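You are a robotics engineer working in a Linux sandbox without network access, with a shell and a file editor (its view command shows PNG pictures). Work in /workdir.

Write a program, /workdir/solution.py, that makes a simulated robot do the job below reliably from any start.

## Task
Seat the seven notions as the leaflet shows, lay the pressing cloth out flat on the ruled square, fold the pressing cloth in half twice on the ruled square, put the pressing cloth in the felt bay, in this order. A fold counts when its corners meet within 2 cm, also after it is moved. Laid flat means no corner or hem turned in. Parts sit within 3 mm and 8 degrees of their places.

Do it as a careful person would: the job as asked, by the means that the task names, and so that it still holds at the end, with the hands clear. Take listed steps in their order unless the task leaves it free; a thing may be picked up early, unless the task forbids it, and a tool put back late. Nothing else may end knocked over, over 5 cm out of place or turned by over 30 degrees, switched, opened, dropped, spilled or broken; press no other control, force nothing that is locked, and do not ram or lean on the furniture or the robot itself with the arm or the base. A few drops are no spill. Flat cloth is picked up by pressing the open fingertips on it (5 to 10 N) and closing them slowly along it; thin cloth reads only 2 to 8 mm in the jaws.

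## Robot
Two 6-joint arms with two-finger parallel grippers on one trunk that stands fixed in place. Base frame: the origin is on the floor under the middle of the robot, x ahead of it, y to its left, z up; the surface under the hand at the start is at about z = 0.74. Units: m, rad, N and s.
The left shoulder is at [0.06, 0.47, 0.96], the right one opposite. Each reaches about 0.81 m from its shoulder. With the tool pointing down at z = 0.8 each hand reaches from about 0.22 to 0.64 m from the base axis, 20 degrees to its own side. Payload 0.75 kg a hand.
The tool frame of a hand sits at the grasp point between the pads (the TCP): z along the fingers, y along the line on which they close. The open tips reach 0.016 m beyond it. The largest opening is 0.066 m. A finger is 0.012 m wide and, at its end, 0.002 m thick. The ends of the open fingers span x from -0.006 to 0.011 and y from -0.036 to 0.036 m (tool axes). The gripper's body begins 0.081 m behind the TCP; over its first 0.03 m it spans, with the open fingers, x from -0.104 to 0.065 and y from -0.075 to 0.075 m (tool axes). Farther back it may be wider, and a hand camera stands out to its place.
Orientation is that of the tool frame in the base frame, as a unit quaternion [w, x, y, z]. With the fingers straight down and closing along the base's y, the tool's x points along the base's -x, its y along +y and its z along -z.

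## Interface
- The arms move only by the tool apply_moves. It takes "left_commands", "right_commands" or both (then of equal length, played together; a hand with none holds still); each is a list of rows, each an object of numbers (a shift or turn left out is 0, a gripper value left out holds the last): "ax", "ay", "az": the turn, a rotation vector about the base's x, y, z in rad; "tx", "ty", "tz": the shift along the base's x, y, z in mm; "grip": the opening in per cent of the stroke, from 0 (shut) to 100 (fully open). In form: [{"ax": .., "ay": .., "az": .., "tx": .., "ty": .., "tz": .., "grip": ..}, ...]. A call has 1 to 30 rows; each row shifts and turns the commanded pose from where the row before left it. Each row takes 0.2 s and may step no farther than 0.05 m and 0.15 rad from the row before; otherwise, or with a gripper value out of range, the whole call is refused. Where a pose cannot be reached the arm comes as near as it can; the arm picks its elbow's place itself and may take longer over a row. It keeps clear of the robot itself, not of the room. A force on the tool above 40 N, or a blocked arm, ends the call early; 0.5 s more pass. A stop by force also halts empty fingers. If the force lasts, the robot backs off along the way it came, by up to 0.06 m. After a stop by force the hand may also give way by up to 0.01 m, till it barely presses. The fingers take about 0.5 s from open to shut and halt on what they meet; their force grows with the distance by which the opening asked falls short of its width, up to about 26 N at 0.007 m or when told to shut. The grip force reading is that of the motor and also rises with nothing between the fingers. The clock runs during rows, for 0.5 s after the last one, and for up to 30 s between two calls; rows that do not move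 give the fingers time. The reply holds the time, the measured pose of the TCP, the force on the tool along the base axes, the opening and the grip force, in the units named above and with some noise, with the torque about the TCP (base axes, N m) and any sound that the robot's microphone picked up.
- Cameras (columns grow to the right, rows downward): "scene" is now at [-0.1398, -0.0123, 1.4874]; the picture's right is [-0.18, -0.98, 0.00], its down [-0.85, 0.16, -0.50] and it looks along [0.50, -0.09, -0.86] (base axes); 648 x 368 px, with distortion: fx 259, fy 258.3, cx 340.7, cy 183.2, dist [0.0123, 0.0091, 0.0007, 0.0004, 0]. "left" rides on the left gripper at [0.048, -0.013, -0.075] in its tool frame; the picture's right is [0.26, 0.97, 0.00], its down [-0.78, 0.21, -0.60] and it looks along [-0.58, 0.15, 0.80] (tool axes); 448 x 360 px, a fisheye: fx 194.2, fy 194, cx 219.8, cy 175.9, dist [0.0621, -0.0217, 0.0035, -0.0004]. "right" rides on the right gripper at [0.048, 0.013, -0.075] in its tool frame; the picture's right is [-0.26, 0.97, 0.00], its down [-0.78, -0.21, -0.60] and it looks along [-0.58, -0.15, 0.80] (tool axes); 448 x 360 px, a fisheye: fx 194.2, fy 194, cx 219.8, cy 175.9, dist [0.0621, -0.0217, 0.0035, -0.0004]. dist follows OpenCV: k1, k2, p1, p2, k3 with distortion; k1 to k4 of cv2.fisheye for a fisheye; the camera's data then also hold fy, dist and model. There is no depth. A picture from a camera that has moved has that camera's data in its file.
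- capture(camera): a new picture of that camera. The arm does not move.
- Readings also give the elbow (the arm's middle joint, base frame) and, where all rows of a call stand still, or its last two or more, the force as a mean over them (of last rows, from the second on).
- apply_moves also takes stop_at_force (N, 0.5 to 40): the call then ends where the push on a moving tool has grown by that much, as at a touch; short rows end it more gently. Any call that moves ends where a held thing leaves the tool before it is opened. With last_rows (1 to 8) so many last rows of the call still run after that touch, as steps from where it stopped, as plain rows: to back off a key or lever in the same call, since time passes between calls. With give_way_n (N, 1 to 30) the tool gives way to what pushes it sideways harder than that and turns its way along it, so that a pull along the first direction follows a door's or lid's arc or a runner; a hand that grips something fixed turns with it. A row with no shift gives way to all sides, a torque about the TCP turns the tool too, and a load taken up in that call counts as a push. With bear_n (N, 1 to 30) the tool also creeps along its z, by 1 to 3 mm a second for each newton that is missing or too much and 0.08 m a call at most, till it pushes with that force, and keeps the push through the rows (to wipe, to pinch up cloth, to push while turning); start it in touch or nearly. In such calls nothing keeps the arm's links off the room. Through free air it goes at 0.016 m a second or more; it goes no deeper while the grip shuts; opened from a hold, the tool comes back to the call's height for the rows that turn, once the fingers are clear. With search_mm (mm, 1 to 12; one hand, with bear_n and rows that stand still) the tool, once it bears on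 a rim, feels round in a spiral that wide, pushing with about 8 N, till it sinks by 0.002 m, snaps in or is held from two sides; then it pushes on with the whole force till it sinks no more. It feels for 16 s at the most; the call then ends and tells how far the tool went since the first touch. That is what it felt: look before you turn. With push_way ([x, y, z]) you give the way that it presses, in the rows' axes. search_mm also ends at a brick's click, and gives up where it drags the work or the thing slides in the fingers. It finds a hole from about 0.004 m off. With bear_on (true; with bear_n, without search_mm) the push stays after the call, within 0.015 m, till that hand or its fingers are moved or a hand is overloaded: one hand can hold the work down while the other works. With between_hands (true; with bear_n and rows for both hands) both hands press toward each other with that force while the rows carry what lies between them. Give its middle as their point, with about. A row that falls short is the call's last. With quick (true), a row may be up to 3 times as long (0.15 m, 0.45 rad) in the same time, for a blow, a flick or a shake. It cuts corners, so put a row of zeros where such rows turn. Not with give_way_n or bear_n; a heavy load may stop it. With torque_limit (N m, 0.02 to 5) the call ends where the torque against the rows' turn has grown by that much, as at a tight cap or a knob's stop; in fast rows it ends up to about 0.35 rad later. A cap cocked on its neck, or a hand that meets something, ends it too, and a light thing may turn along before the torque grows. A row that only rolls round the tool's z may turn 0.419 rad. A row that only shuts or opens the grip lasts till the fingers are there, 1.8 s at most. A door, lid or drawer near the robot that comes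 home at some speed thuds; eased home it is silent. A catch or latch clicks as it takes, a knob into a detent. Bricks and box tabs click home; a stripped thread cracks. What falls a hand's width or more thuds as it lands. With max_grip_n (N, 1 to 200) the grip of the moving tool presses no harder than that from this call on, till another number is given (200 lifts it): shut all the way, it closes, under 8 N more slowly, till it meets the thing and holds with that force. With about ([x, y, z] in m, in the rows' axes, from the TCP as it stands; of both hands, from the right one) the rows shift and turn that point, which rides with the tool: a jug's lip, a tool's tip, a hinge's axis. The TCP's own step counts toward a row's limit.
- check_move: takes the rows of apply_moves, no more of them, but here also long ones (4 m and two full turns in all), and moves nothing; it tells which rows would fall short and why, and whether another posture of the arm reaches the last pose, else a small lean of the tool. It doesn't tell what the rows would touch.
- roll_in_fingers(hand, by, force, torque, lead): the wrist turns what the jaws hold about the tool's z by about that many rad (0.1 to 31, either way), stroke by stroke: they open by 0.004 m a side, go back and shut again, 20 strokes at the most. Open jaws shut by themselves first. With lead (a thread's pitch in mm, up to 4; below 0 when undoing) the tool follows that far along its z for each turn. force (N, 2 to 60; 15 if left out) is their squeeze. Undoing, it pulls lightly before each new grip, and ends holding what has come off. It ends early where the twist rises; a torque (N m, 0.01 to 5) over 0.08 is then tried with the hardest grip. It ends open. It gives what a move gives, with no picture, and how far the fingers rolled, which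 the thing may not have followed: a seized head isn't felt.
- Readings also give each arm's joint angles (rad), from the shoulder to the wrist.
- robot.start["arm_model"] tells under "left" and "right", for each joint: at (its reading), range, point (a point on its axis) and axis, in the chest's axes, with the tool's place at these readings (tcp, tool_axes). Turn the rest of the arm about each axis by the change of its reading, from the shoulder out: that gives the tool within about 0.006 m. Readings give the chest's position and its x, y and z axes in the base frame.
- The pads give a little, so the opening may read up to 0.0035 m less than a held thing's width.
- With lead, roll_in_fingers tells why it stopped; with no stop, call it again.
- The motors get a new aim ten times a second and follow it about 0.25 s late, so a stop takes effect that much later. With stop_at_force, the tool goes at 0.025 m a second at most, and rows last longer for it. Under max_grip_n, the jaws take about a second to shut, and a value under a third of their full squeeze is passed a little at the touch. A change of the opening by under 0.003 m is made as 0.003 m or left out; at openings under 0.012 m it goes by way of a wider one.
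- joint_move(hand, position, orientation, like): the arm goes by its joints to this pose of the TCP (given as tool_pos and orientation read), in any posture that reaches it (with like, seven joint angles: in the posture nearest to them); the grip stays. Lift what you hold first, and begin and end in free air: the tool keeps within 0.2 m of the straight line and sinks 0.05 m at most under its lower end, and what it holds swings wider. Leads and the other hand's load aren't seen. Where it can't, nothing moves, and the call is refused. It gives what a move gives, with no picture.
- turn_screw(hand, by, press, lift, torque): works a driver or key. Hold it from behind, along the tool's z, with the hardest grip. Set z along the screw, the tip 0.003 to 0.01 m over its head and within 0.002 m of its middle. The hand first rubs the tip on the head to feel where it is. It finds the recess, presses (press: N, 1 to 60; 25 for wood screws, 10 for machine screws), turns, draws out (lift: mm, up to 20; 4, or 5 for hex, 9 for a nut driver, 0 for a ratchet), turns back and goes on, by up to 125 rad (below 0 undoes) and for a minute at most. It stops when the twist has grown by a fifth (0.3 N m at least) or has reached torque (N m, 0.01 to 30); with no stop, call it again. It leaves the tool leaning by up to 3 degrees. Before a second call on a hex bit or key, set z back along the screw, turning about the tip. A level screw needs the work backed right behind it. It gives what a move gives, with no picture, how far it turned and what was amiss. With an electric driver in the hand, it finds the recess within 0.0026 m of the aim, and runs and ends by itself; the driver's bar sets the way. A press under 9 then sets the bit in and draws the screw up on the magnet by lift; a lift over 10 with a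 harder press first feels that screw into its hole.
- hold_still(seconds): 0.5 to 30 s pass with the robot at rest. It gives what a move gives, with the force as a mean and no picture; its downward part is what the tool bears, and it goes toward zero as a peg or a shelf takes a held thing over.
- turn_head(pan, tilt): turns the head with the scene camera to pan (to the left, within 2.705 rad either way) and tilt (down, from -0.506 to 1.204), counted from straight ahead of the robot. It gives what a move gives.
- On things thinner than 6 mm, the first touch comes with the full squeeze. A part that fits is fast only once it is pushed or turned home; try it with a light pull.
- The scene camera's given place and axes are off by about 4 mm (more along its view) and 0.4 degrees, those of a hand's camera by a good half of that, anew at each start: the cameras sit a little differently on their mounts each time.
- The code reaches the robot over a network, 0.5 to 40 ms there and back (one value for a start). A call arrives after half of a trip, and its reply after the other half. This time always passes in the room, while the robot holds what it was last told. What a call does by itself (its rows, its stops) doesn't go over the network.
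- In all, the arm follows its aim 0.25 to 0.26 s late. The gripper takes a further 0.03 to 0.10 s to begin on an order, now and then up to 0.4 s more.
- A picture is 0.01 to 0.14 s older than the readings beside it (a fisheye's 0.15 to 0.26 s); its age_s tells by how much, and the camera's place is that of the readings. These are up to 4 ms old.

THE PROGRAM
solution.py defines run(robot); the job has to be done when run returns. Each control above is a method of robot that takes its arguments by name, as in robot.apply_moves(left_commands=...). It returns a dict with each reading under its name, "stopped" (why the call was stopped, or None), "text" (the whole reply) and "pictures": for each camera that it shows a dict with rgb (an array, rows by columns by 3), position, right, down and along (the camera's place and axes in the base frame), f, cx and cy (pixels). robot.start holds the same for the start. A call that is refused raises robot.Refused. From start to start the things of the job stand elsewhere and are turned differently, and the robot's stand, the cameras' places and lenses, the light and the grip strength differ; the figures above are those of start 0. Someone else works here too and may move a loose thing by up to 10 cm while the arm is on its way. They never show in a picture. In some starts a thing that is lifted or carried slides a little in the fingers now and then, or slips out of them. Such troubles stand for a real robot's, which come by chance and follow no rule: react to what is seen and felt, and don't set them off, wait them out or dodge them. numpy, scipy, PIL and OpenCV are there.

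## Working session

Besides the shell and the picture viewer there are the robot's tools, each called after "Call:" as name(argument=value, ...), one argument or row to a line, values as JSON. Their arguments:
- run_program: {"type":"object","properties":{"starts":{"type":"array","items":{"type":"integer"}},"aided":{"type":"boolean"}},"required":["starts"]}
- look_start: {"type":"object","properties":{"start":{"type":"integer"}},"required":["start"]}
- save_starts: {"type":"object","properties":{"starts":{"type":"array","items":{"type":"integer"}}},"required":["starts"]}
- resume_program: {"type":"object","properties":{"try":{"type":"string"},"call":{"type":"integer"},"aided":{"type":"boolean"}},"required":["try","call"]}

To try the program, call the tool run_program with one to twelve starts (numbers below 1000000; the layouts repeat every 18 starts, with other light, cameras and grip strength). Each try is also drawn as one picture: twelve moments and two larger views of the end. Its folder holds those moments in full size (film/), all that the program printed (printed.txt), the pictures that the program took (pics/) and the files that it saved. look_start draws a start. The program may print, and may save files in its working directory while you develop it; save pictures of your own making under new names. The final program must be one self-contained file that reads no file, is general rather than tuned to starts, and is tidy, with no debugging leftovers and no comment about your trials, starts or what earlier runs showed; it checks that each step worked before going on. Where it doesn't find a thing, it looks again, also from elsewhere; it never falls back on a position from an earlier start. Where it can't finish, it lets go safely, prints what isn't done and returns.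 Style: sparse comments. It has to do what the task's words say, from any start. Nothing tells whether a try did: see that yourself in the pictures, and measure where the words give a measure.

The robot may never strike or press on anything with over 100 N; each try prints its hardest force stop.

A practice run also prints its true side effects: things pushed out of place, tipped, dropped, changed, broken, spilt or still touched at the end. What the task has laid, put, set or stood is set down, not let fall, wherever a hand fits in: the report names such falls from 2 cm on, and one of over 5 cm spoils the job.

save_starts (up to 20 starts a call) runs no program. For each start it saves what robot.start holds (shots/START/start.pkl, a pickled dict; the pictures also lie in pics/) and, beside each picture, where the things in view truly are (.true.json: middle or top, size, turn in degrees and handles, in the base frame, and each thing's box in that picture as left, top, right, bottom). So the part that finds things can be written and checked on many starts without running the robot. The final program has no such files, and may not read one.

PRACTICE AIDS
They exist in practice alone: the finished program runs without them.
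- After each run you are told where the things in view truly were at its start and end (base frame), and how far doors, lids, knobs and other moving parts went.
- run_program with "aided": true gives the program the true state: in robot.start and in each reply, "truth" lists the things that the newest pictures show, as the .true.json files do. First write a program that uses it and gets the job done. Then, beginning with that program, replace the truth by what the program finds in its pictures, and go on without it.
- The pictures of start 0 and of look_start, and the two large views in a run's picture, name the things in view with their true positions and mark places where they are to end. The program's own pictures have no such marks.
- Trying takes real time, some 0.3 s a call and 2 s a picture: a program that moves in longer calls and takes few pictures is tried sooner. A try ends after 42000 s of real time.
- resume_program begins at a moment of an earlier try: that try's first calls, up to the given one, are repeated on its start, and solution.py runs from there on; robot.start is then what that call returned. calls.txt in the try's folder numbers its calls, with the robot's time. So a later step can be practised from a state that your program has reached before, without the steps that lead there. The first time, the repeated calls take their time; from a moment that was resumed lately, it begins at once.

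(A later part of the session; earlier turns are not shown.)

View /workdir/view/a.png

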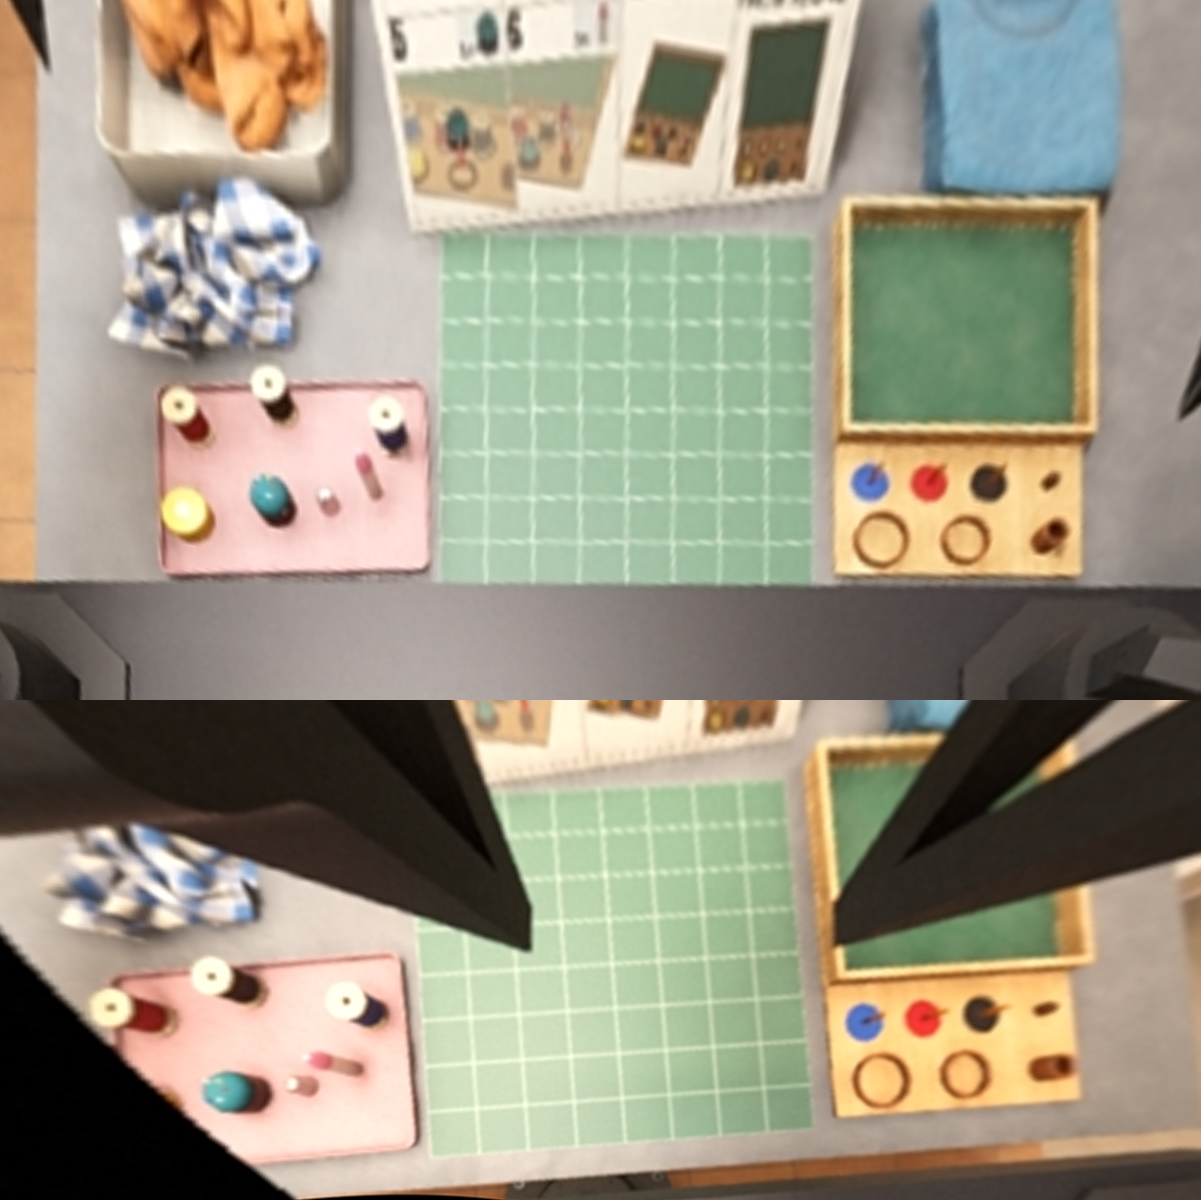

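```bash
cd /workdir; cat > solution.py <<'EOF'
import numpy as np, pickle
from scipy.spatial.transform import Rotation as Rot
DOWN = np.array([[-1.,0,0],[0,1,0],[0,0,-1]])
def qR(q): return Rot.from_quat([q[1],q[2],q[3],q[0]]).as_matrix()
def run(robot):
    log=[]
    st=robot.start
    mat=np.array([t for t in st['truth'] if t['name']=='ruled square'][0]['top'])
    cmd={h:[np.array(st[h+'_tool_pos']),qR(st[h+'_orientation'])] for h in ('left','right')}
    def go(h,p,R,grip=None,step=0.03,pic=True):
        p=np.array(p,float)
        d=p-cmd[h][0]; rv=Rot.from_matrix(R@cmd[h][1].T).as_rotvec()
        n=int(max(1,np.ceil(np.linalg.norm(d)/step),np.ceil(np.linalg.norm(rv)/0.12)))
        rows=[dict(tx=d[0]/n*1e3,ty=d[1]/n*1e3,tz=d[2]/n*1e3,ax=rv[0]/n,ay=rv[1]/n,az=rv[2]/n) for _ in range(n)]+[{},{}]
        if grip is not None:
            for r in rows: r['grip']=grip
        r=robot.apply_moves(**{h+'_commands':rows})
        cmd[h]=[p,R]
        if 'short' in r['text'] or r['stopped']: print('SHORT',h,p,r['stopped'])
        r['cmd']=(h,p,R); r.pop('truth')
        if pic: r['pic']=robot.capture(camera=h)['pictures'][h]
        log.append(r)
        return r
    def ori(h,p,a,yaw=0):
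        s=np.array([0.06,0.47 if h=='left' else -0.47]); d=np.array(p[:2])-s; d/=np.linalg.norm(d)
        return Rot.from_rotvec(np.radians(a)*np.array([d[1],-d[0],0])).as_matrix()@Rot.from_euler('z',yaw,degrees=True).as_matrix()@DOWN
    rng=np.random.default_rng(1)
    go('left',[0.35,0.35,0.98],DOWN,pic=False)
    for h in ('right','left'):
        s=np.array([0.06,0.47 if h=='left' else -0.47,0.96])
        k=0
        while k<24:
            if h=='right': p=np.array([rng.uniform(0.28,0.47),rng.uniform(-0.32,0.0),rng.uniform(0.79,0.92)])
            else: p=np.array([rng.uniform(0.28,0.47),rng.uniform(-0.08,0.08),rng.uniform(0.83,0.92)])
            if k==0: p[2]=0.95
            yaw=rng.uniform(-20,70)*(1 if h=='right' else -1)
            R=ori(h,p,rng.choice([0,0,15,30]),yaw)
            if np.linalg.norm(p-0.2*R[:,2]-s)>0.585: continue
            go(h,p,R); k+=1
        if h=='right':
            go(h,[0.33,-0.35,0.92],DOWN,pic=False)
            for x,y,z,yaw in [(0.36,-0.33,0.90,0),(0.32,-0.33,0.83,0),(0.32,-0.39,0.83,0),(0.32,-0.45,0.83,0),(0.32,-0.5,0.83,0),(0.28,-0.48,0.81,0),(0.28,-0.42,0.81,-30),(0.28,-0.34,0.81,-50),(0.32,-0.4,0.81,50),(0.32,-0.48,0.81,60),(0.42,-0.42,0.86,0),(0.5,-0.42,0.86,0)]:
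                p=[x+mat[0]-0.4,y+mat[1]+0.08,z]
                go(h,p,ori(h,p,0,yaw))['tray']=True
            go(h,[0.33,-0.45,0.98],DOWN,pic=False)
            go('left',[0.35,0.1,0.98],DOWN,pic=False)
    pickle.dump((mat,{k:v for k,v in st.items() if k!='truth'},log),open('log.pkl','wb'))
EOF
```

```text
(no output)
```

Call:
run_program(
  starts=[0,5],
  aided=true,
)

```text
start 0: the program ran to its end; ended at 138 s after 124 calls; force stops 0; side effects: none; picture: runs/004_start0/film.png
truly, at the start (base frame, m): blue cotton reel middle [0.363, 0.155, 0.764], turned 179.0 degrees; red cotton reel middle [0.37, 0.352, 0.764], turned -89.0 degrees; black cotton reel middle [0.392, 0.268, 0.764], turned 78.0 degrees; tailors thimble middle [0.297, 0.219, 0.755], turned 163.0 degrees; round tape measure middle [0.281, 0.357, 0.755], turned 74.0 degrees; little pincushion middle [0.293, 0.271, 0.763], turned -150.0 degrees; chalk pen middle [0.311, 0.174, 0.776], turned 47.0 degrees; pressing cloth middle [0.52, 0.341, 0.756], its own corners [[0.473, 0.446, 0.741], [0.46, 0.3, 0.74], [0.578, 0.287, 0.741], [0.589, 0.436, 0.741]], 30% lying open; ruled square top [0.4, -0.08, 0.74], turned -90.0 degrees; felt bay top [0.475, -0.415, 0.748], turned -90.0 degrees; pink notions tray middle [0.323, 0.255, 0.746], turned -89.0 degrees; patched orange t-shirt middle [0.756, 0.321, 0.778], its own corners (two of the hem, then the upper outer ends) [[0.786, 0.298, 0.745], [0.728, 0.309, 0.745], [0.661, 0.288, 0.745], [0.806, 0.364, 0.745]], the middle of its top edge [0.721, 0.325, 0.804], 17% lying open; mending basket middle [0.745, 0.315, 0.767], turned -90.0 degrees
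truly, at the end (base frame, m): blue cotton reel middle [0.363, 0.155, 0.764], turned 179.0 degrees; red cotton reel middle [0.37, 0.352, 0.764], turned -89.0 degrees; black cotton reel middle [0.392, 0.268, 0.764], turned 78.0 degrees; tailors thimble middle [0.297, 0.219, 0.755], turned 163.0 degrees; round tape measure middle [0.281, 0.357, 0.755], turned 74.0 degrees; little pincushion middle [0.293, 0.271, 0.763], turned -150.0 degrees; chalk pen middle [0.311, 0.174, 0.776], turned 47.0 degrees; pressing cloth middle [0.52, 0.341, 0.756], its own corners [[0.473, 0.446, 0.741], [0.46, 0.3, 0.74], [0.578, 0.287, 0.741], [0.589, 0.436, 0.741]], 30% lying open; ruled square top [0.4, -0.08, 0.74], turned -90.0 degrees; felt bay top [0.448, -0.374, 0.748], turned -86.0 degrees; pink notions tray middle [0.323, 0.255, 0.746], turned -89.0 degrees; leaflet middle [0.691, -0.06, 0.873], turned -84.0 degrees; wooden fitting tray middle [0.383, -0.379, 0.758], turned -86.0 degrees
SHORT right [ 0.41678278 -0.05261785  0.82664412] None
SHORT right [ 0.28 -0.42  0.81] None
SHORT right [ 0.28 -0.34  0.81] None
SHORT right [ 0.32 -0.4   0.81] None
SHORT right [ 0.32 -0.48  0.81] None

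start 5: the program ran to its end; ended at 137 s after 124 calls; force stops 0; side effects: none; picture: runs/004_start5/film.png
truly, at the start (base frame, m): blue cotton reel middle [0.321, 0.177, 0.764], turned 115.0 degrees; red cotton reel middle [0.451, 0.204, 0.76], turned -140.0 degrees; black cotton reel middle [0.346, 0.337, 0.764], turned -41.0 degrees; tailors thimble middle [0.394, 0.249, 0.755], turned -153.0 degrees; round tape measure middle [0.272, 0.31, 0.755], turned -87.0 degrees; little pincushion middle [0.252, 0.217, 0.763], turned -31.0 degrees; chalk pen middle [0.322, 0.259, 0.776], turned -27.0 degrees; pressing cloth middle [0.52, 0.341, 0.756], its own corners [[0.473, 0.446, 0.741], [0.46, 0.3, 0.74], [0.578, 0.287, 0.741], [0.589, 0.436, 0.741]], 30% lying open; ruled square top [0.4, -0.08, 0.74], turned -90.0 degrees; felt bay top [0.475, -0.415, 0.748], turned -90.0 degrees; pink notions tray middle [0.316, 0.232, 0.746], turned -87.0 degrees
truly, at the end (base frame, m): blue cotton reel middle [0.321, 0.177, 0.764], turned 115.0 degrees; red cotton reel middle [0.451, 0.204, 0.76], turned -140.0 degrees; black cotton reel middle [0.346, 0.337, 0.764], turned -41.0 degrees; tailors thimble middle [0.394, 0.249, 0.755], turned -153.0 degrees; round tape measure middle [0.272, 0.31, 0.755], turned -87.0 degrees; little pincushion middle [0.252, 0.217, 0.763], turned -31.0 degrees; chalk pen middle [0.322, 0.259, 0.776], turned -27.0 degrees; pressing cloth middle [0.52, 0.341, 0.756], its own corners [[0.473, 0.446, 0.741], [0.46, 0.3, 0.74], [0.578, 0.287, 0.741], [0.589, 0.436, 0.741]], 30% lying open; ruled square top [0.4, -0.08, 0.74], turned -90.0 degrees; felt bay top [0.437, -0.362, 0.748], turned -92.0 degrees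; pink notions tray middle [0.316, 0.232, 0.746], turned -87.0 degrees; leaflet middle [0.694, -0.035, 0.873], turned -84.0 degrees; wooden fitting tray middle [0.372, -0.36, 0.758], turned -92.0 degrees
SHORT right [ 0.41678278 -0.05261785  0.82664412] None
SHORT right [ 0.28 -0.42  0.81] None
SHORT right [ 0.28 -0.34  0.81] None
SHORT right [ 0.32 -0.4   0.81] None
SHORT right [ 0.32 -0.48  0.81] None
```

```bash
cd /workdir; python3 -c "
from geo import *
from mont import montage
for s in (0,5):
    mat,st,log=pickle.load(open(f'runs/004_start{s}/log.pkl','rb'))
    for i,r in enumerate(log):
        if 'short' in r['text'] and s==0: print(i,[l for l in r['text'].split('\n') if 'short' in l])
    ims=[]
    for i,r in enumerate(log):
        if 'pic' in r and 20<i<39:
            im=r['pic']['rgb'][::-1,::-1,::-1].copy(); cv2.putText(im,str(i),(3,24),0,0.9,(0,255,255),2); ims.append(im)
    cv2.imwrite(f'view/a{s}.png',montage(ims,6,0.65))
"
```

```text
13 ["right hand out of reach, approached as far as the arm can: row 1 (row 1: the arm can't take that pose from this posture; short by 0.024 m and 0.087 rad)"]
32 ["right hand out of reach, approached as far as the arm can: row 2 (row 2: the arm would meet the robot's body; short by 0.008 m and 0.07 rad)"]
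33 ["right hand out of reach, approached as far as the arm can: row 1 (row 1: the arm would meet the robot's body; short by 0.027 m and 0.122 rad)"]
34 ['right hand out of reach, approached as far as the arm can: row 15 (row 15: joint 6 at its end (1 is at the shoulder); short by 0.005 m and 0.122 rad)']
35 ['right hand out of reach, approached as far as the arm can: row 1 (row 1: joint 6 at its end (1 is at the shoulder); short by 0.019 m and 0.052 rad)']
```

View /workdir/view/a5.png

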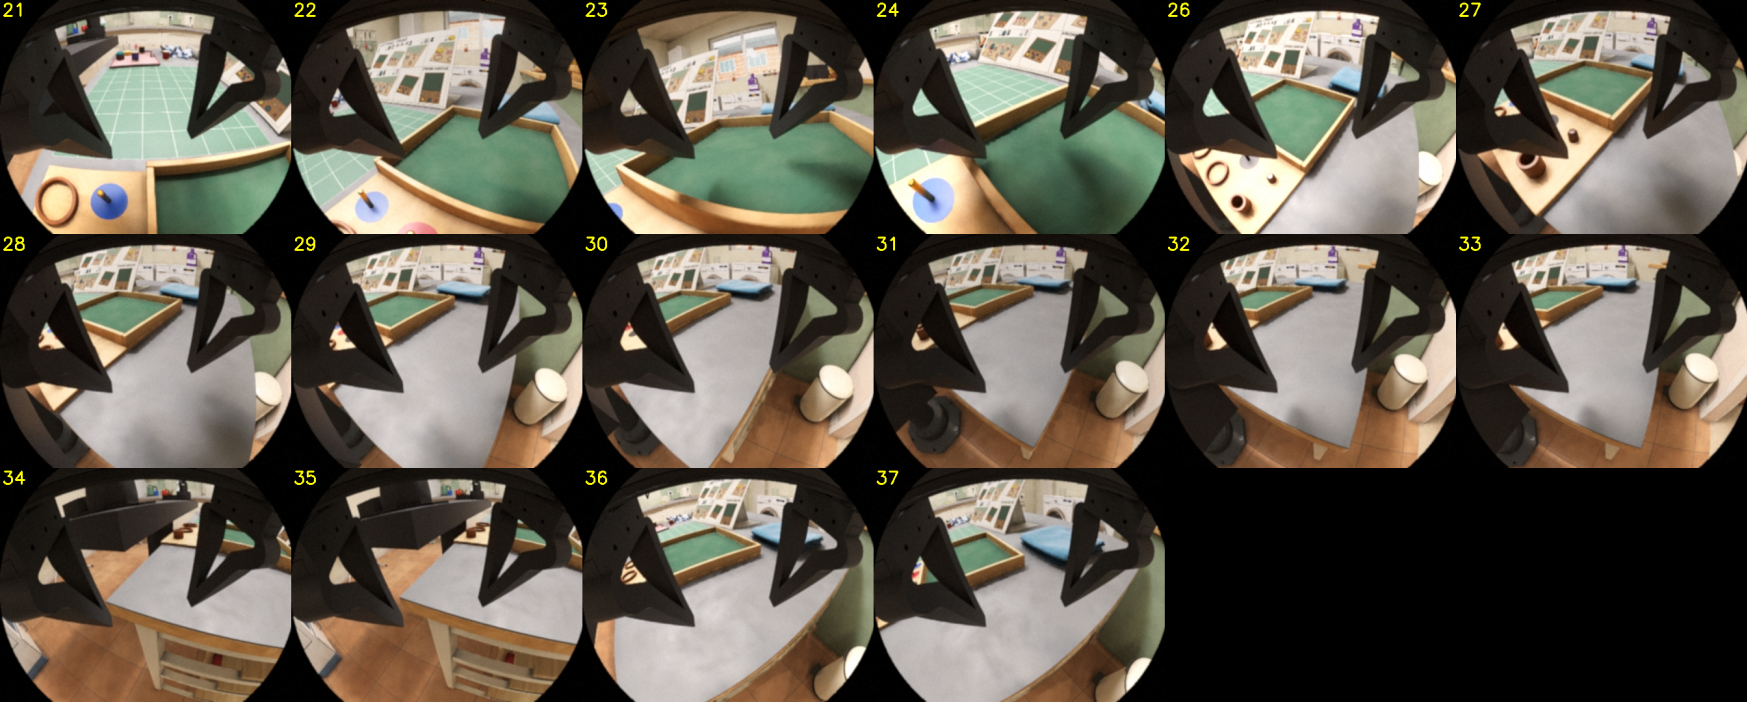

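View /workdir/runs/004_start5/film.png

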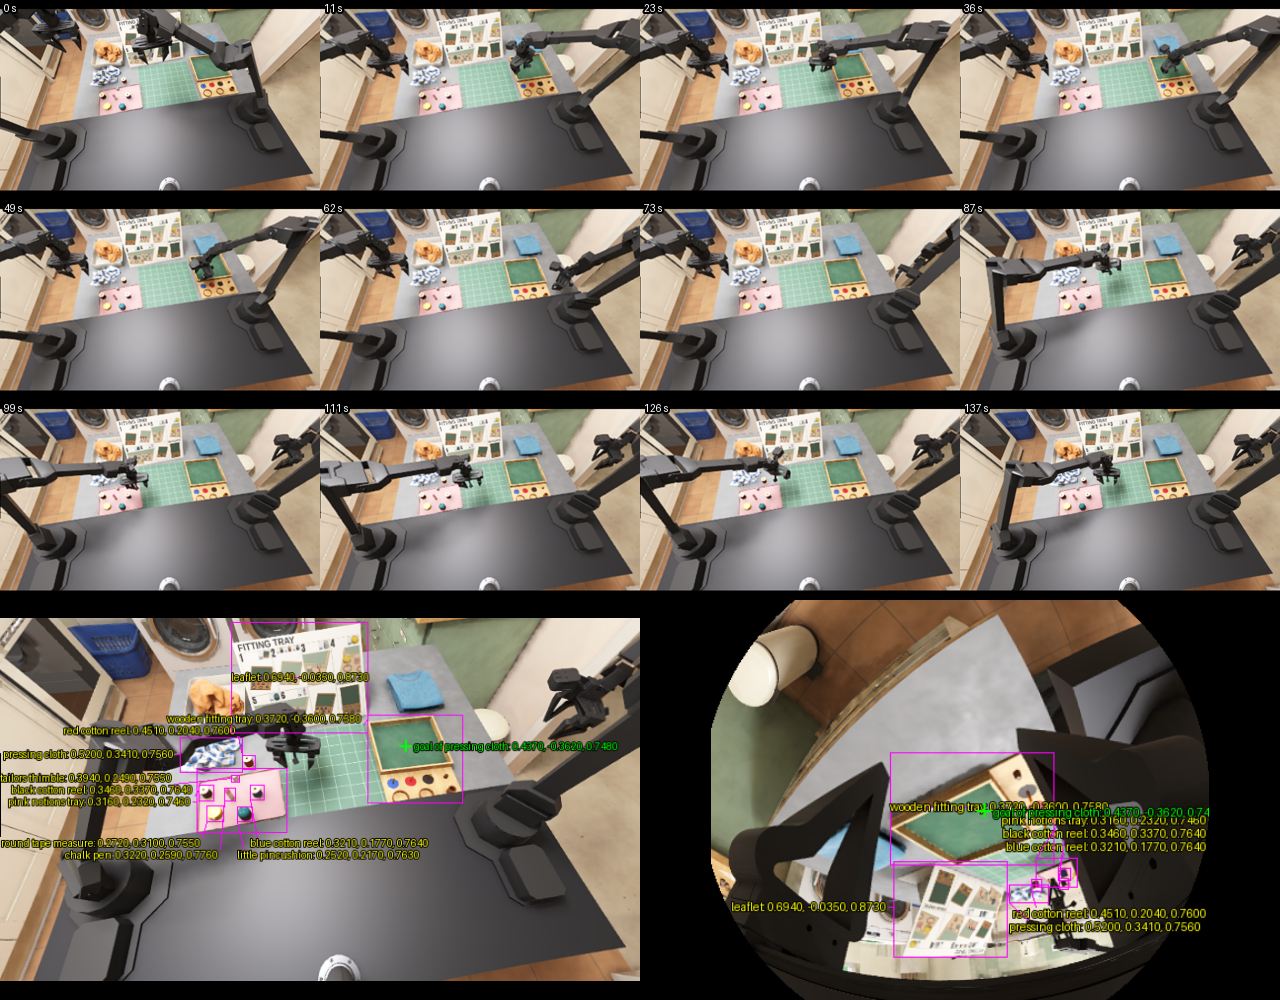

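```bash
cd /workdir; cat > matfit.py <<'EOF'
from geo import *
import copy, itertools
from scipy.ndimage import map_coordinates
def samp(im,uv): return map_coordinates(im,[uv[...,1],uv[...,0]],order=1,mode='constant')
def mat_model(c):
    P=[];T=[]
    for i in range(1,8):
        for s in (np.arange(32)+0.5)/32:
            if int(s*32)%4 in (0,3) and False: continue
            P.append([c[0]-0.18+0.045*i,c[1]-0.19+0.38*s,0.74]);T.append([0,1,0])
            P.append([c[0]-0.18+0.36*s,c[1]-0.19+0.0475*i,0.74]);T.append([1,0,0])
    return np.array(P),np.array(T,float)
def moved(cam,x,piv):
    c=copy.copy(cam); D=Rot.from_rotvec(x[3:]).as_matrix()
    c.R=D@cam.R; c.pos=piv+D@(cam.pos-piv)+x[:3]; return c
def maps(cam):
    f=cam.rgb.astype(np.float32); b=cv2.GaussianBlur(f,(0,0),0.8)
    med=cv2.morphologyEx(b,cv2.MORPH_OPEN,np.ones((7,7),np.uint8))
    r,g,bl=med[...,0],med[...,1],med[...,2]
    green=((g>r*1.04)&(g>bl*1.04)&(g>60)).astype(np.float32)
    ridge=(b[...,0]-r)/(g+20)*cv2.erode(green,np.ones((3,3)))
    return green,ridge,b
def fit_mat(cam,c,piv,search=True):
    P,T=mat_model(c); green,ridge,b=maps(cam)
    lit=(b.max(-1)>60).astype(np.float32)
    wide=cv2.GaussianBlur(np.clip(ridge/0.1,0,1),(0,0),3)
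    gx,gy=np.meshgrid(np.arange(-5,5)+.5,np.arange(-5,5)+.5)
    C=np.stack([c[0]+gx.ravel()*0.045,c[1]+gy.ravel()*0.0475,np.full(100,0.74)],1); inside=(abs(gx.ravel())<4)&(abs(gy.ravel())<4)
    starts=[np.zeros(6)]
    if search:
        sc=[]
        for a in itertools.product(np.arange(-6,7,2),repeat=3):
            x=np.r_[0,0,0,np.radians(a)]; k=moved(cam,x,piv)
            sc.append((samp(wide,k.project(P)).sum(),x))
        sc.sort(key=lambda t:-t[0]); starts=[s[1] for s in sc[:6]]
    best=None
    for x in starts:
        x=x.copy()
        for rng in (12,8,5,3,2,2):
            k=moved(cam,x,piv); uv=k.project(P); t=k.project(P+T*1e-3)-uv; t/=np.linalg.norm(t,axis=1,keepdims=True); n=np.stack([-t[:,1],t[:,0]],1)
            s=np.arange(-rng-2,rng+2.01,0.5)
            pr=samp(ridge,uv[:,None]+n[:,None]*s[None,:,None])
            from scipy.ndimage import gaussian_filter1d
            pr=gaussian_filter1d(pr,1.5,axis=1)
            j=np.argmax((pr*np.exp(-0.5*(s/(rng*1.5))**2))[:,3:-3],1)+3; i=np.arange(len(P))
            for _ in range(2):
                j=np.clip(j+np.argmax(np.stack([pr[i,j-1],pr[i,j],pr[i,j+1]],1),1)-1,1,len(s)-2)
            a,m,z=pr[i,j-1],pr[i,j],pr[i,j+1]
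            ok=(m>0.04)&(m>=a)&(m>=z)&(np.linalg.norm(P-k.pos,axis=1)<0.5)
            d=s[j]+0.25*(a-z)/(a-2*m+z-1e-9)
            tgt=(uv*n).sum(1)+d
            if ok.sum()<20: break
            for _ in range(3):
                res=lambda x:((moved(cam,x,piv).project(P[ok])*n[ok]).sum(1)-tgt[ok])
                r=res(x); J=np.stack([(res(x+e*1e-5)-r)/1e-5 for e in np.eye(6)],1)
                w=1/(1+(r/(rng/4))**2)/0.3**2; W=np.diag(1/np.array([.01]*3+[.1]*3)**2)
                H=J.T@(J*w[:,None])+W; x-=np.linalg.solve(H,J.T@(w*r)+W@x)
        else:
            r=res(x); good=(abs(r)<0.6).sum()
            k=moved(cam,x,piv); u=k.project(C); g=samp(green,u); l=samp(lit,u)
            score=good-6*((l>0.9)&inside&(g<0.5)).sum()*0-3*((g>0.5)&~inside).sum()
            if best is None or score>best[0]: best=(score,x,good,ok.sum(),np.median(abs(r)),np.sqrt(np.diag(np.linalg.inv(H))))
    return best
if __name__=='__main__':
  for s in (0,5):
    mat,st,log=pickle.load(open(f'runs/004_start{s}/log.pkl','rb'))
    out=[]
    for i,r in enumerate(log):
        if 'pic' not in r or r.get('tray'): continue
        h=r['cmd'][0]; cam=Cam(r['pic']); piv=np.array(r[h+'_tool_pos'])
        b=fit_mat(cam,mat,piv)
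        if b is None: continue
        out.append((h,r[h+'_joint angles'],piv,r[h+'_orientation'],b,cam.pos,cam.R))
        if s==0: print(i,h[0],np.round(piv,2),np.round(b[1][:3]*1e3,1),np.round(np.degrees(b[1][3:]),1),b[2],b[3],round(b[4],2),np.round(b[5][:3]*1e3,1))
    pickle.dump(out,open(f'pnp{s}.pkl','wb'))
EOF
time python3 matfit.py
```

```text
1 r [ 0.36 -0.06  0.95] [ 2.4 -0.6 -3.2] [-1.8 -1.2 -3.7] 402 402 0.09 [0.2 0.2 0.1]
2 r [ 0.29 -0.08  0.85] [ 3.1 -1.3 -3.6] [-1.6 -1.2 -3. ] 337 350 0.12 [0.1 0.1 0.1]
3 r [ 0.33 -0.18  0.81] [-0.8  3.  -4.2] [ 0.3  1.4 -1.7] 282 307 0.08 [0.1 0.  0.1]
4 r [ 0.31 -0.24  0.88] [ 2.3 -1.1 -3.3] [-1.9 -0.7 -2.8] 258 267 0.1 [0.1 0.1 0.2]
5 r [ 0.33 -0.27  0.91] [ 1.8 -1.4 -3.1] [-2.  -0.5 -3.1] 255 259 0.09 [0.2 0.1 0.2]
6 r [ 0.4  -0.08  0.87] [ 1.4 -0.6 -3.2] [-2.  -0.9 -3.4] 334 338 0.08 [0.1 0.1 0.1]
7 r [ 0.29 -0.15  0.85] [ 3.1 -1.8 -3.3] [-1.7 -1.  -2.8] 286 288 0.09 [0.1 0.1 0.1]
8 r [ 0.44 -0.13  0.82] [ 0.1  0.6 -4.1] [-0.9  0.3 -2.7] 246 257 0.1 [0.1 0.1 0.1]
9 r [ 0.38 -0.16  0.88] [ 1.9  0.2 -3.5] [-1.   0.1 -2.8] 309 318 0.08 [0.1 0.1 0.1]
10 r [ 0.41 -0.08  0.81] [-0.8  2.6 -4.2] [-0.1  1.1 -2.1] 243 256 0.1 [0.1 0.1 0. ]
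11 r [ 0.31 -0.29  0.9 ] [ 0.6  2.1 -4.2] [ 0.2  1.2 -2. ] 243 292 0.09 [0.2 0.2 0.2]
12 r [ 0.37 -0.24  0.79] [-1.5  4.7 -4.8] [ 0.9  1.4 -1.4] 218 254 0.12 [0.1 0.1 0.1]
13 r [ 0.37 -0.23  0.79] [-2.   4.6 -4.7] [ 0.9  1.4 -1.3] 223 256 0.12 [0.1 0.1 0.1]
14 r [ 0.38 -0.19  0.78] [-2.4  5.9 -3.5] [ 0.8  1.8 -1.3] 206 237 0.12 [0. 0. 0.]
15 r [ 0.4  -0.36  0.83] [ 0.5 49.1 -2.9] [-0.6  0.4 -2.5] 69 80 0.1 [0.3 0.3 0.4]
16 r [ 0.4  -0.24  0.87] [-2.2  2.9 -4.9] [-0.2  2.1 -1.8] 317 331 0.08 [0.1 0.1 0.1]
17 r [ 0.28 -0.25  0.79] [-2.3  0.8 -3.4] [-1.   1.4 -1.9] 237 260 0.13 [0.1 0.1 0.1]
18 r [ 0.38 -0.44  0.81] [   4.3   -1.4 -104.6] [26.6  1.1 -0. ] 79 99 0.3 [9.5 9.8 0.3]
19 r [ 0.36 -0.44  0.81] [ 37.   42.6 -56.8] [14.1 -4.   7.3] 45 95 0.94 [0.6 2.7 0.6]
20 r [ 0.31 -0.46  0.84] [  63.5  -10.9 -127.9] [30.3  7.  13.9] 108 121 0.15 [2.2 4.4 0.5]
21 r [ 0.37 -0.29  0.81] [-2.5  0.9 -3.9] [-1.4  1.6 -2.1] 264 285 0.14 [0.1 0.1 0.1]
22 r [ 0.39 -0.39  0.83] [-0.8  7.3 -3.3] [ 1.3  1.4 -1.4] 112 126 0.1 [0.2 0.3 0.4]
23 r [ 0.42 -0.42  0.79] [ 8.5 29.  -4.6] [3.9 1.8 0.9] 70 98 0.31 [1.1 1.5 0.8]
24 r [ 0.38 -0.28  0.78] [-0.9  2.6 -3.8] [-0.3  1.1 -2.1] 125 163 0.15 [0.1 0.1 0.1]
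40 l [0.36 0.03 0.95] [ 3.9  6.9 -1.2] [2.2 1.3 0.2] 346 350 0.08 [0.2 0.2 0.2]
41 l [ 0.41 -0.02  0.87] [ 4.3  5.6 -5.6] [2.  1.5 0.2] 250 256 0.09 [0.1 0.1 0.1]
42 l [ 0.3  -0.04  0.85] [ 4.4  7.3 -4. ] [2.3 1.2 0.3] 349 355 0.11 [0.1 0.1 0.1]
43 l [0.39 0.08 0.88] [ 3.   5.7 -1.4] [2.  1.4 0.2] 286 292 0.08 [0.2 0.1 0.1]
44 l [0.3  0.   0.84] [ 4.2  7.5 -3.4] [2.3 1.3 0.2] 310 313 0.08 [0.1 0.1 0.1]
45 l [0.37 0.05 0.85] [ 3.7  5.1 -5. ] [1.9 1.4 0.2] 303 327 0.1 [0.1 0.1 0.1]
46 l [0.31 0.08 0.86] [ 3.9  7.1 -3.2] [2.2 1.5 0.2] 291 296 0.09 [0.1 0.1 0.1]
47 l [ 0.44 -0.06  0.89] [ 4.1  5.7 -5.8] [2.  1.6 0.2] 237 239 0.08 [0.2 0.1 0.1]
48 l [0.33 0.06 0.86] [ 3.7  6.1 -2. ] [2.  1.2 0.2] 306 324 0.07 [0.1 0.1 0.1]
49 l [0.4  0.03 0.87] [ 3.   7.1 -1.6] [2.  1.5 0.2] 250 254 0.09 [0.2 0.1 0.1]
50 l [0.35 0.03 0.85] [ 3.7  6.9 -3.5] [2.1 1.4 0.2] 297 301 0.11 [0.1 0.1 0.1]
51 l [0.28 0.   0.9 ] [ 4.5  7.5 -3.3] [2.3 1.2 0.3] 353 357 0.09 [0.1 0.1 0.1]
52 l [0.34 0.08 0.86] [ 3.3  6.1 -1.4] [2.  1.3 0.2] 296 304 0.09 [0.1 0.1 0.2]
53 l [0.39 0.05 0.88] [ 3.7  5.  -5.2] [2.  2.  0.2] 283 288 0.1 [0.1 0.1 0.2]
54 l [ 0.29 -0.01  0.86] [ 4.8  6.3 -5.6] [2.2 1.1 0.3] 337 357 0.12 [0.1 0.1 0.1]
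55 l [ 0.31 -0.04  0.88] [ 4.4  7.4 -3.5] [2.3 1.2 0.3] 361 366 0.12 [0.1 0.1 0.1]
56 l [0.39 0.06 0.89] [ 3.7  5.4 -5.1] [1.9 1.6 0.2] 314 317 0.08 [0.1 0.1 0.1]
57 l [0.34 0.05 0.85] [ 4.7  6.4 -5.4] [2.  1.6 0.3] 301 312 0.09 [0.1 0.1 0.1]
58 l [0.38 0.05 0.87] [ 3.9  5.1 -5.1] [1.9 1.5 0.3] 315 325 0.1 [0.1 0.1 0.1]
59 l [ 0.29 -0.04  0.89] [ 4.7  7.2 -3.4] [2.3 1.  0.3] 348 356 0.11 [0.1 0.1 0.1]
60 l [0.31 0.01 0.87] [ 4.1  6.5 -1.7] [2.1 1.  0.2] 332 341 0.08 [0.1 0.1 0.1]
61 l [ 0.29 -0.06  0.85] [ 5.1  6.9 -5.6] [2.3 1.2 0.3] 343 348 0.09 [0.1 0.1 0.1]
62 l [ 0.39 -0.04  0.85] [ 3.5  6.7 -3.8] [2.1 1.4 0.2] 263 264 0.09 [0.1 0.1 0.1]
63 l [0.36 0.03 0.83] [ 3.6  6.8 -1.3] [2.  1.4 0.2] 248 255 0.11 [0.1 0.1 0.1]
real	0m11.081s
user	0m10.899s
sys	0m0.293s
```

```bash
cd /workdir; cat > kin.py <<'EOF'
from geo import *
from scipy.optimize import least_squares
IDX=[0,1,3,4,5,6]
class Kin:
    def __init__(s,m,chest):
        s.q0=np.array(m['at'])[IDX]; s.p=np.array(m['point'])[IDX]+chest; s.a=np.array(m['axis'])[IDX]; s.tcp=np.array(m['tcp'])+chest; s.R=np.array(m['tool_axes']).T
    def fk(s,q):
        R=np.eye(3); t=np.zeros(3); A=[];P=[]
        for i in range(6):
            A.append(R@s.a[i]); P.append(R@s.p[i]+t)
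            D=Rot.from_rotvec(s.a[i]/np.linalg.norm(s.a[i])*(q[i]-s.q0[i])).as_matrix()
            t=t+R@(s.p[i]-D@s.p[i]); R=R@D
        p=R@s.tcp+t; A=np.array(A);P=np.array(P)
        return p,R@s.R,np.vstack([np.cross(A,p-P).T,A.T])
def qR(q): return Rot.from_quat([q[1],q[2],q[3],q[0]]).as_matrix()
if __name__=='__main__':
  np.set_printoptions(precision=2,suppress=True,linewidth=150)
  for s in (0,5):
    mat,st,log=pickle.load(open(f'runs/004_start{s}/log.pkl','rb'))
    out=pickle.load(open(f'pnp{s}.pkl','rb'))
    for h in ('left','right'):
        K=Kin(st['arm_model'][h],np.array(st['chest position']))
        rows=[];Y=[];prev=None;fe=[]
        for o in out:
            if o[0]!=h: continue
            q=np.array(o[1])[IDX]; sg=np.sign(q-prev)*np.clip(abs(q-prev)/0.02,0,1) if prev is not None else np.zeros(6); prev=q
            if o[4][2]<150 or np.linalg.norm(o[4][1][:3])>0.02: continue
            p,R,J=K.fk(q); fe.append(p-o[2])
            B=np.zeros((6,6));B[:3,:3]=R;B[3:,3:]=R
            rows.append((J,B,J*sg,J*J[2])); Y.append(o[4][1])
        print(s,h,'fk err',abs(np.array(fe)).max(0)*1e3)
        Y=np.array(Y); w=np.array([1e3]*3+[200]*3)
        for name,sel in (('tool',[1]),('joint',[0]),('joint+tool',[0,1]),('+play',[0,1,2]),('+play+grav',[0,1,2,3])):
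            A=np.vstack([np.hstack([r[i] for i in sel])*w[:,None] for r in rows]); y=(Y*w).ravel()
            x=np.linalg.solve(A.T@A+np.eye(A.shape[1])*100,A.T@y); r=(y-A@x).reshape(-1,6)/w
            print('  ',name,'rms',r[:,:3].std(0)*1e3,np.degrees(r[:,3:].std(0)))
            if name=='+play': print('      joint',np.degrees(x[:6]),'tool',x[6:9]*1e3,np.degrees(x[9:12]),'play',np.degrees(x[12:]))
EOF
python3 kin.py
```

```text
0 left fk err [1.05 0.76 0.73]
   tool rms [2.54 1.18 1.13] [0.45 0.74 0.28]
   joint rms [0.57 1.16 0.3 ] [0.1  0.24 0.05]
   joint+tool rms [0.37 0.91 0.39] [0.12 0.13 0.04]
   +play rms [0.45 0.78 0.33] [0.14 0.11 0.04]
      joint [-0.55  0.7  -1.01  0.03  2.41 -0.16] tool [-1.07  1.29  0.52] [-0.19  0.4   0.16] play [-0.04 -0.    0.02 -0.02 -0.03 -0.  ]
   +play+grav rms [0.43 0.78 0.28] [0.15 0.1  0.04]
0 right fk err [0.82 0.29 0.58]
   tool rms [2.04 1.78 0.87] [0.65 0.95 0.7 ]
   joint rms [0.85 0.67 0.93] [0.06 0.08 0.05]
   joint+tool rms [0.37 0.53 0.76] [0.06 0.08 0.05]
   +play rms [0.36 0.52 0.74] [0.06 0.08 0.05]
      joint [ 0.47  0.54 -0.42 -1.98  0.63  2.22] tool [-0.99  0.52  1.65] [-0.04 -0.04  2.22] play [-0.02 -0.01  0.    0.03  0.    0.01]
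   +play+grav rms [0.39 0.44 0.54] [0.07 0.07 0.06]
5 left fk err [0.57 0.61 0.81]
   tool rms [1.85 0.73 0.41] [0.56 0.28 0.45]
   joint rms [0.48 0.98 0.38] [0.1  0.09 0.06]
   joint+tool rms [0.24 0.29 0.21] [0.06 0.06 0.03]
   +play rms [0.26 0.27 0.18] [0.06 0.06 0.03]
      joint [-0.77 -0.05 -0.03  1.61  0.65 -0.38] tool [-1.51  0.55 -2.35] [-0.17 -0.05  0.38] play [-0.01  0.01  0.01  0.01 -0.   -0.  ]
   +play+grav rms [0.26 0.26 0.16] [0.06 0.06 0.03]
5 right fk err [0.35 0.59 0.58]
   tool rms [3.29 2.07 0.99] [1.22 1.43 1.22]
   joint rms [2.73 1.51 0.43] [0.1  0.16 0.07]
   joint+tool rms [0.76 0.44 0.46] [0.08 0.08 0.06]
   +play rms [0.66 0.46 0.47] [0.09 0.08 0.06]
      joint [ 1.6   0.24 -0.03 -4.12 -0.81 -1.11] tool [-2.3   3.85 -2.88] [-0.02 -0.18 -1.11] play [-0.02 -0.02 -0.   -0.09  0.04 -0.05]
   +play+grav rms [0.65 0.42 0.38] [0.1  0.09 0.06]
```

```bash
cd /workdir; python3 -c "
from kin import *
np.set_printoptions(precision=1,suppress=True,linewidth=170)
for s,h,rg in ((0,'left',range(40,62)),(5,'right',range(1,13))):
    mat,st,log=pickle.load(open(f'runs/004_start{s}/log.pkl','rb'))
    K=Kin(st['arm_model'][h],np.array(st['chest position']))
    for i in rg:
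        r=log[i]; q=np.array(r[h+'_joint angles'])[IDX]; q0=np.array(log[i-1][h+'_joint angles'])[IDX]
        p,R,J=K.fk(q); e=np.r_[r['cmd'][1]-r[h+'_tool_pos'],Rot.from_matrix(r['cmd'][2]@qR(r[h+'_orientation']).T).as_rotvec()]
        tau=J.T@np.r_[r[h+'_force'],r[h+'_torque']]
        print(i,'dq',(q-q0)*10,'lag mrad',np.linalg.solve(J,e)*1e3,'tau',tau,'e',e[:3]*1e3)
"

```

```text
40 dq [ 0.7  2.8 -3.6  0.   0.8 -5. ] lag mrad [  4.9  10.2 -24.5   2.8  14.5  -8.2] tau [-0.4  1.9  4.6 -0.2  3.5  0.1] e [-1.4 -3.5  1.9]
41 dq [-0.2 -0.1  3.9 -0.1 -8.9  3.1] lag mrad [-8.2  3.7 -7.8 11.6  1.1 -9.8] tau [-0.1 -1.9 -2.2 -0.  -0.9  0. ] e [3.9 0.7 0.6]
42 dq [ 1.9  0.3 -0.6 -0.1  3.   2.8] lag mrad [ -2.    7.6 -22.1  21.6   5.6  -9.5] tau [ 0.1  0.9  3.5 -0.1  2.3 -0.2] e [-0.2 -5.3  2.6]
43 dq [ -2.6  -0.5  -0.5   0.2   3.8 -10.1] lag mrad [  0.8 -20.5 -16.7  -6.4   9.2  -1.4] tau [ 0.3  2.6  1.2  0.1 -0.4  0.1] e [ 3.5 -2.8 15.2]
44 dq [ 2.4 -0.6  2.9 -0.3 -4.9 12.9] lag mrad [ -1.  -17.5   2.9  24.1 -10.6 -21.7] tau [-0.3  0.  -2.8 -0.2 -1.8 -0.1] e [-1.4 -4.1  8.7]
45 dq [ -1.8  -1.1   2.5   0.3  -4.  -12.1] lag mrad [  0.  -17.   -3.2  -7.6   0.6   8.4] tau [ 0.4  1.2 -2.5  0.1 -1.4  0. ] e [ 2.3 -2.  10. ]
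46 dq [ 0.7 -0.9  0.3 -0.2  3.2  8.4] lag mrad [  3.5 -12.9  -1.9  15.6  -0.3  -6.5] tau [-0.3  0.3 -2.1 -0.3 -1.4 -0.2] e [-2.1 -3.7  6.5]
47 dq [-0.5  4.3 -8.1 -0.   1.1  1.1] lag mrad [ -9.6   1.9 -20.6  19.5   6.4 -12.3] tau [-0.4  1.5  4.4 -0.1  3.1 -0.1] e [ 4.7 -1.   6.1]
48 dq [  0.3  -2.1   4.1   0.3   3.2 -12. ] lag mrad [ 14.  -14.9  -5.  -11.9   9.3   6.2] tau [-0.5 -0.4 -4.1  0.1 -3.1  0.1] e [-3.2 -3.6  8.7]
49 dq [-0.7  2.1 -4.4 -0.2  2.3  9.6] lag mrad [ -5.6   5.2 -19.1  10.9   4.7   0.4] tau [-0.1  2.2  5.1  0.   3.7 -0.1] e [ 2.8 -2.1  2.7]
50 dq [ 0.8 -2.3  5.2 -0.  -5.4 -0.1] lag mrad [  3.8 -18.   -7.5  15.8   8.7 -17.1] tau [ 0.4  0.6 -3.1  0.2 -2.3  0.1] e [-2.2 -4.7 11.5]
51 dq [ 1.3 -1.  -0.1 -0.   1.2  2.7] lag mrad [ -0.5 -21.5 -14.1  18.9   2.9  -8. ] tau [-0.   3.   1.9  0.   0.2 -0. ] e [-0.5 -5.6 15.5]
52 dq [ -1.8   0.7   0.2   0.3   1.2 -10.7] lag mrad [  3.8  12.1  -9.  -14.1   7.4   1.9] tau [-0.2 -1.9 -1.4  0.1 -0.2  0.2] e [ 0.7  0.2 -3.4]
53 dq [-0.5 -1.   1.9 -0.2 -5.9  7.2] lag mrad [ -3.5 -18.2  -3.4  12.1   5.3  -7.5] tau [-0.1  0.7 -3.1 -0.1 -1.9 -0.1] e [ 1.6 -0.9 10.4]
54 dq [ 2.3  0.   0.7 -0.1 -0.8  0.6] lag mrad [  2.6  -4.6  -6.4  22.8   7.6 -15.9] tau [-0.4 -0.9 -2.3 -0.1 -1.  -0. ] e [-2.4 -2.6  3.9]
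55 dq [-0.   2.1 -5.1  0.1  5.6  1.2] lag mrad [  1.3   5.2 -23.6  15.7   8.8  -5. ] tau [-0.2  1.6  4.5 -0.3  2.9 -0.2] e [-1.1 -5.6  4.5]
56 dq [-2.4 -2.5  4.6  0.1 -4.7 -5.7] lag mrad [ -1.1 -17.6  -2.6   8.7   5.6 -12.5] tau [-0.   0.8 -2.9  0.  -1.8  0. ] e [ 0.5 -1.1  9.7]
57 dq [ 1.1  0.   1.5 -0.5 -1.6  9.9] lag mrad [ -1.2 -10.3   2.4  68.4  -7.6 -69.4] tau [-0.7  0.2 -1.4 -0.1 -0.8 -0. ] e [-3.1 -3.7  4.9]
58 dq [-0.7  0.2 -1.3  0.5  1.  -9.7] lag mrad [ -3.1   3.5 -18.3   6.9  10.6  -8.6] tau [1.  0.1 2.9 0.2 1.5 0. ] e [ 3.2 -2.6  3.5]
59 dq [ 2.3  2.1 -4.8  0.   5.3  2.9] lag mrad [  2.7   7.7 -30.7   9.6  19.9   1. ] tau [-0.2  0.9  4.  -0.2  2.7 -0.1] e [-1.2 -5.1  5. ]
60 dq [-0.9  0.8 -1.   0.2  2.8 -7. ] lag mrad [  3.2  -0.3 -11.6 -13.2   5.    2.7] tau [0.2 1.1 2.9 0.2 2.  0.1] e [ 1.8 -1.6  3.5]
61 dq [ 1.1 -1.   3.5 -0.6 -7.5 15. ] lag mrad [  0.1 -28.8   5.6  44.4  -5.7 -38.6] tau [-0.1  1.2 -2.  -0.1 -1.5 -0.1] e [-3.5 -4.  14.9]
1 dq [-1.6 -0.5  4.9  0.1 -4.6 -6.6] lag mrad [  1.2  10.6   4.7 -16.2  -9.9  -0.1] tau [ 0.2 -1.5 -1.3  0.1 -0.3  0.1] e [ 2.6 -0.8 -6.9]
2 dq [ 1.  -1.1  5.4 -0.1 -4.2  4.4] lag mrad [  9.    5.5 -22.2  -7.5  12.   12.1] tau [-0.1  0.2 -3.2 -0.  -2.3 -0.1] e [0.  5.4 3.4]
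3 dq [ -2.2  -1.9   6.6   2.5 -10.   -6. ] lag mrad [  -2.1   10.5  -10.7 -215.7   -6.3  220. ] tau [ 0.1  1.4 -1.3 -0.  -0.5 -0.1] e [ 5.1 -0.1 -1.2]
4 dq [-0.8 -1.6 -2.5 -2.5  9.4  3.6] lag mrad [ -0.8   7.7 -15.4 -11.9  -4.8  16.3] tau [ 0.3  1.8  0.9 -0.  -0.3 -0.1] e [6.  2.3 1.1]
5 dq [-1.  -0.7 -0.2  0.1  1.  -4.6] lag mrad [  4.5  -0.5  -1.5 -22.4 -20.    9.1] tau [-0.2  1.2 -0.1  0.1 -0.6  0.2] e [5.1 0.6 0.4]
6 dq [ 2.2  6.2 -8.2  0.   2.  -4. ] lag mrad [ 12.    9.8  -9.7 -23.9 -20.1   6. ] tau [0.2 1.  3.5 0.1 2.4 0.1] e [ 2.7  5.4 -2.5]
7 dq [ 0.9 -3.7  7.1 -0.2 -3.6 14.3] lag mrad [  4.9   8.4 -12.3   1.4  -2.3   2.5] tau [-0.5  0.4 -2.5 -0.2 -1.7 -0.1] e [ 0.7  4.6 -0.3]
8 dq [ -2.2   2.4  -2.8   0.4  -2.  -14.7] lag mrad [  1.6  15.6 -18.1 -37.4 -20.6  27.9] tau [ 0.3 -0.2  2.8  0.1  2.   0.1] e [ 9.1  2.2 -1.7]
9 dq [ 0.5 -2.8  2.4 -0.3  0.2 11.6] lag mrad [  9.1  -0.3 -14.6  -9.1  10.3   8.6] tau [-0.1  0.4 -2.7 -0.1 -1.7 -0.1] e [0.3 4.2 4.1]
10 dq [  0.7   2.6  -0.8   0.7  -4.3 -10.2] lag mrad [ 15.1  21.8 -31.7 -86.5  -5.7  83.2] tau [ 0.5 -0.1  1.9  0.1  1.1  0. ] e [ 4.6  8.4 -1. ]
11 dq [-2.6 -8.   7.3  0.2  0.7 -3.8] lag mrad [ 19.    8.1  17.4 -92.1 -48.8 102.2] tau [ 0.4  0.4 -1.8  0.1 -1.1 -0. ] e [ 2.3 -1.2 -4.2]
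12 dq [ 0.5  5.5 -1.7  8.9 -3.7 -4.9] lag mrad [  20.3   26.    -0.9  678.1  -46.9 -674.1] tau [-0.4 -0.7  1.6  0.1  0.3  0.1] e [ 1.6  4.1 -5.8]
```

```bash
cd /workdir; cat > solution.py <<'EOF'
import numpy as np, pickle
from scipy.spatial.transform import Rotation as Rot
DOWN = np.array([[-1.,0,0],[0,1,0],[0,0,-1]])
def qR(q): return Rot.from_quat([q[1],q[2],q[3],q[0]]).as_matrix()
def run(robot):
    log=[]
    st=robot.start
    h='right'
    cmd=[np.array(st[h+'_tool_pos']),qR(st[h+'_orientation'])]
    def go(p,R,step=0.03,tag='',**kw):
        p=np.array(p,float)
        d=p-cmd[0]; rv=Rot.from_matrix(R@cmd[1].T).as_rotvec()
        n=int(max(1,np.ceil(np.linalg.norm(d)/step-1e-6),np.ceil(np.linalg.norm(rv)/0.12)))
        rows=[dict(tx=d[0]/n*1e3,ty=d[1]/n*1e3,tz=d[2]/n*1e3,ax=rv[0]/n,ay=rv[1]/n,az=rv[2]/n) for _ in range(n)]
        r=robot.apply_moves(**{h+'_commands':rows},**kw)
        cmd[:]=[p,R]
        if 'short' in r['text'] or r['stopped']: print('SHORT',h,p,r['stopped'])
        r['cmd']=(h,p,R); r.pop('truth',0); r['tag']=tag
        log.append(r)
        return r
    for p0 in ([0.30,-0.40,0.84],[0.36,-0.05,0.80]):
        p0=np.array(p0)
        go(p0+[0,0,0.06],DOWN,tag='far')
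        go(p0,DOWN,step=0.005,tag='slow')
        for ax in range(3):
            e=np.eye(3)[ax]*0.002
            for sg,n in ((1,7),(-1,14),(1,7)):
                for i in range(n): go(cmd[0]+e*sg,DOWN,tag='xyz'[ax])
        for k in range(3):
            r=robot.hold_still(seconds=2); r['cmd']=(h,cmd[0],cmd[1]); r['tag']='hold'; r.pop('truth',0); log.append(r)
        go(p0+[0,0,0.06],DOWN,tag='far')
    pickle.dump(({k:v for k,v in st.items() if k!='truth'},log),open('log.pkl','wb'))
EOF
```

```text
(no output)
```

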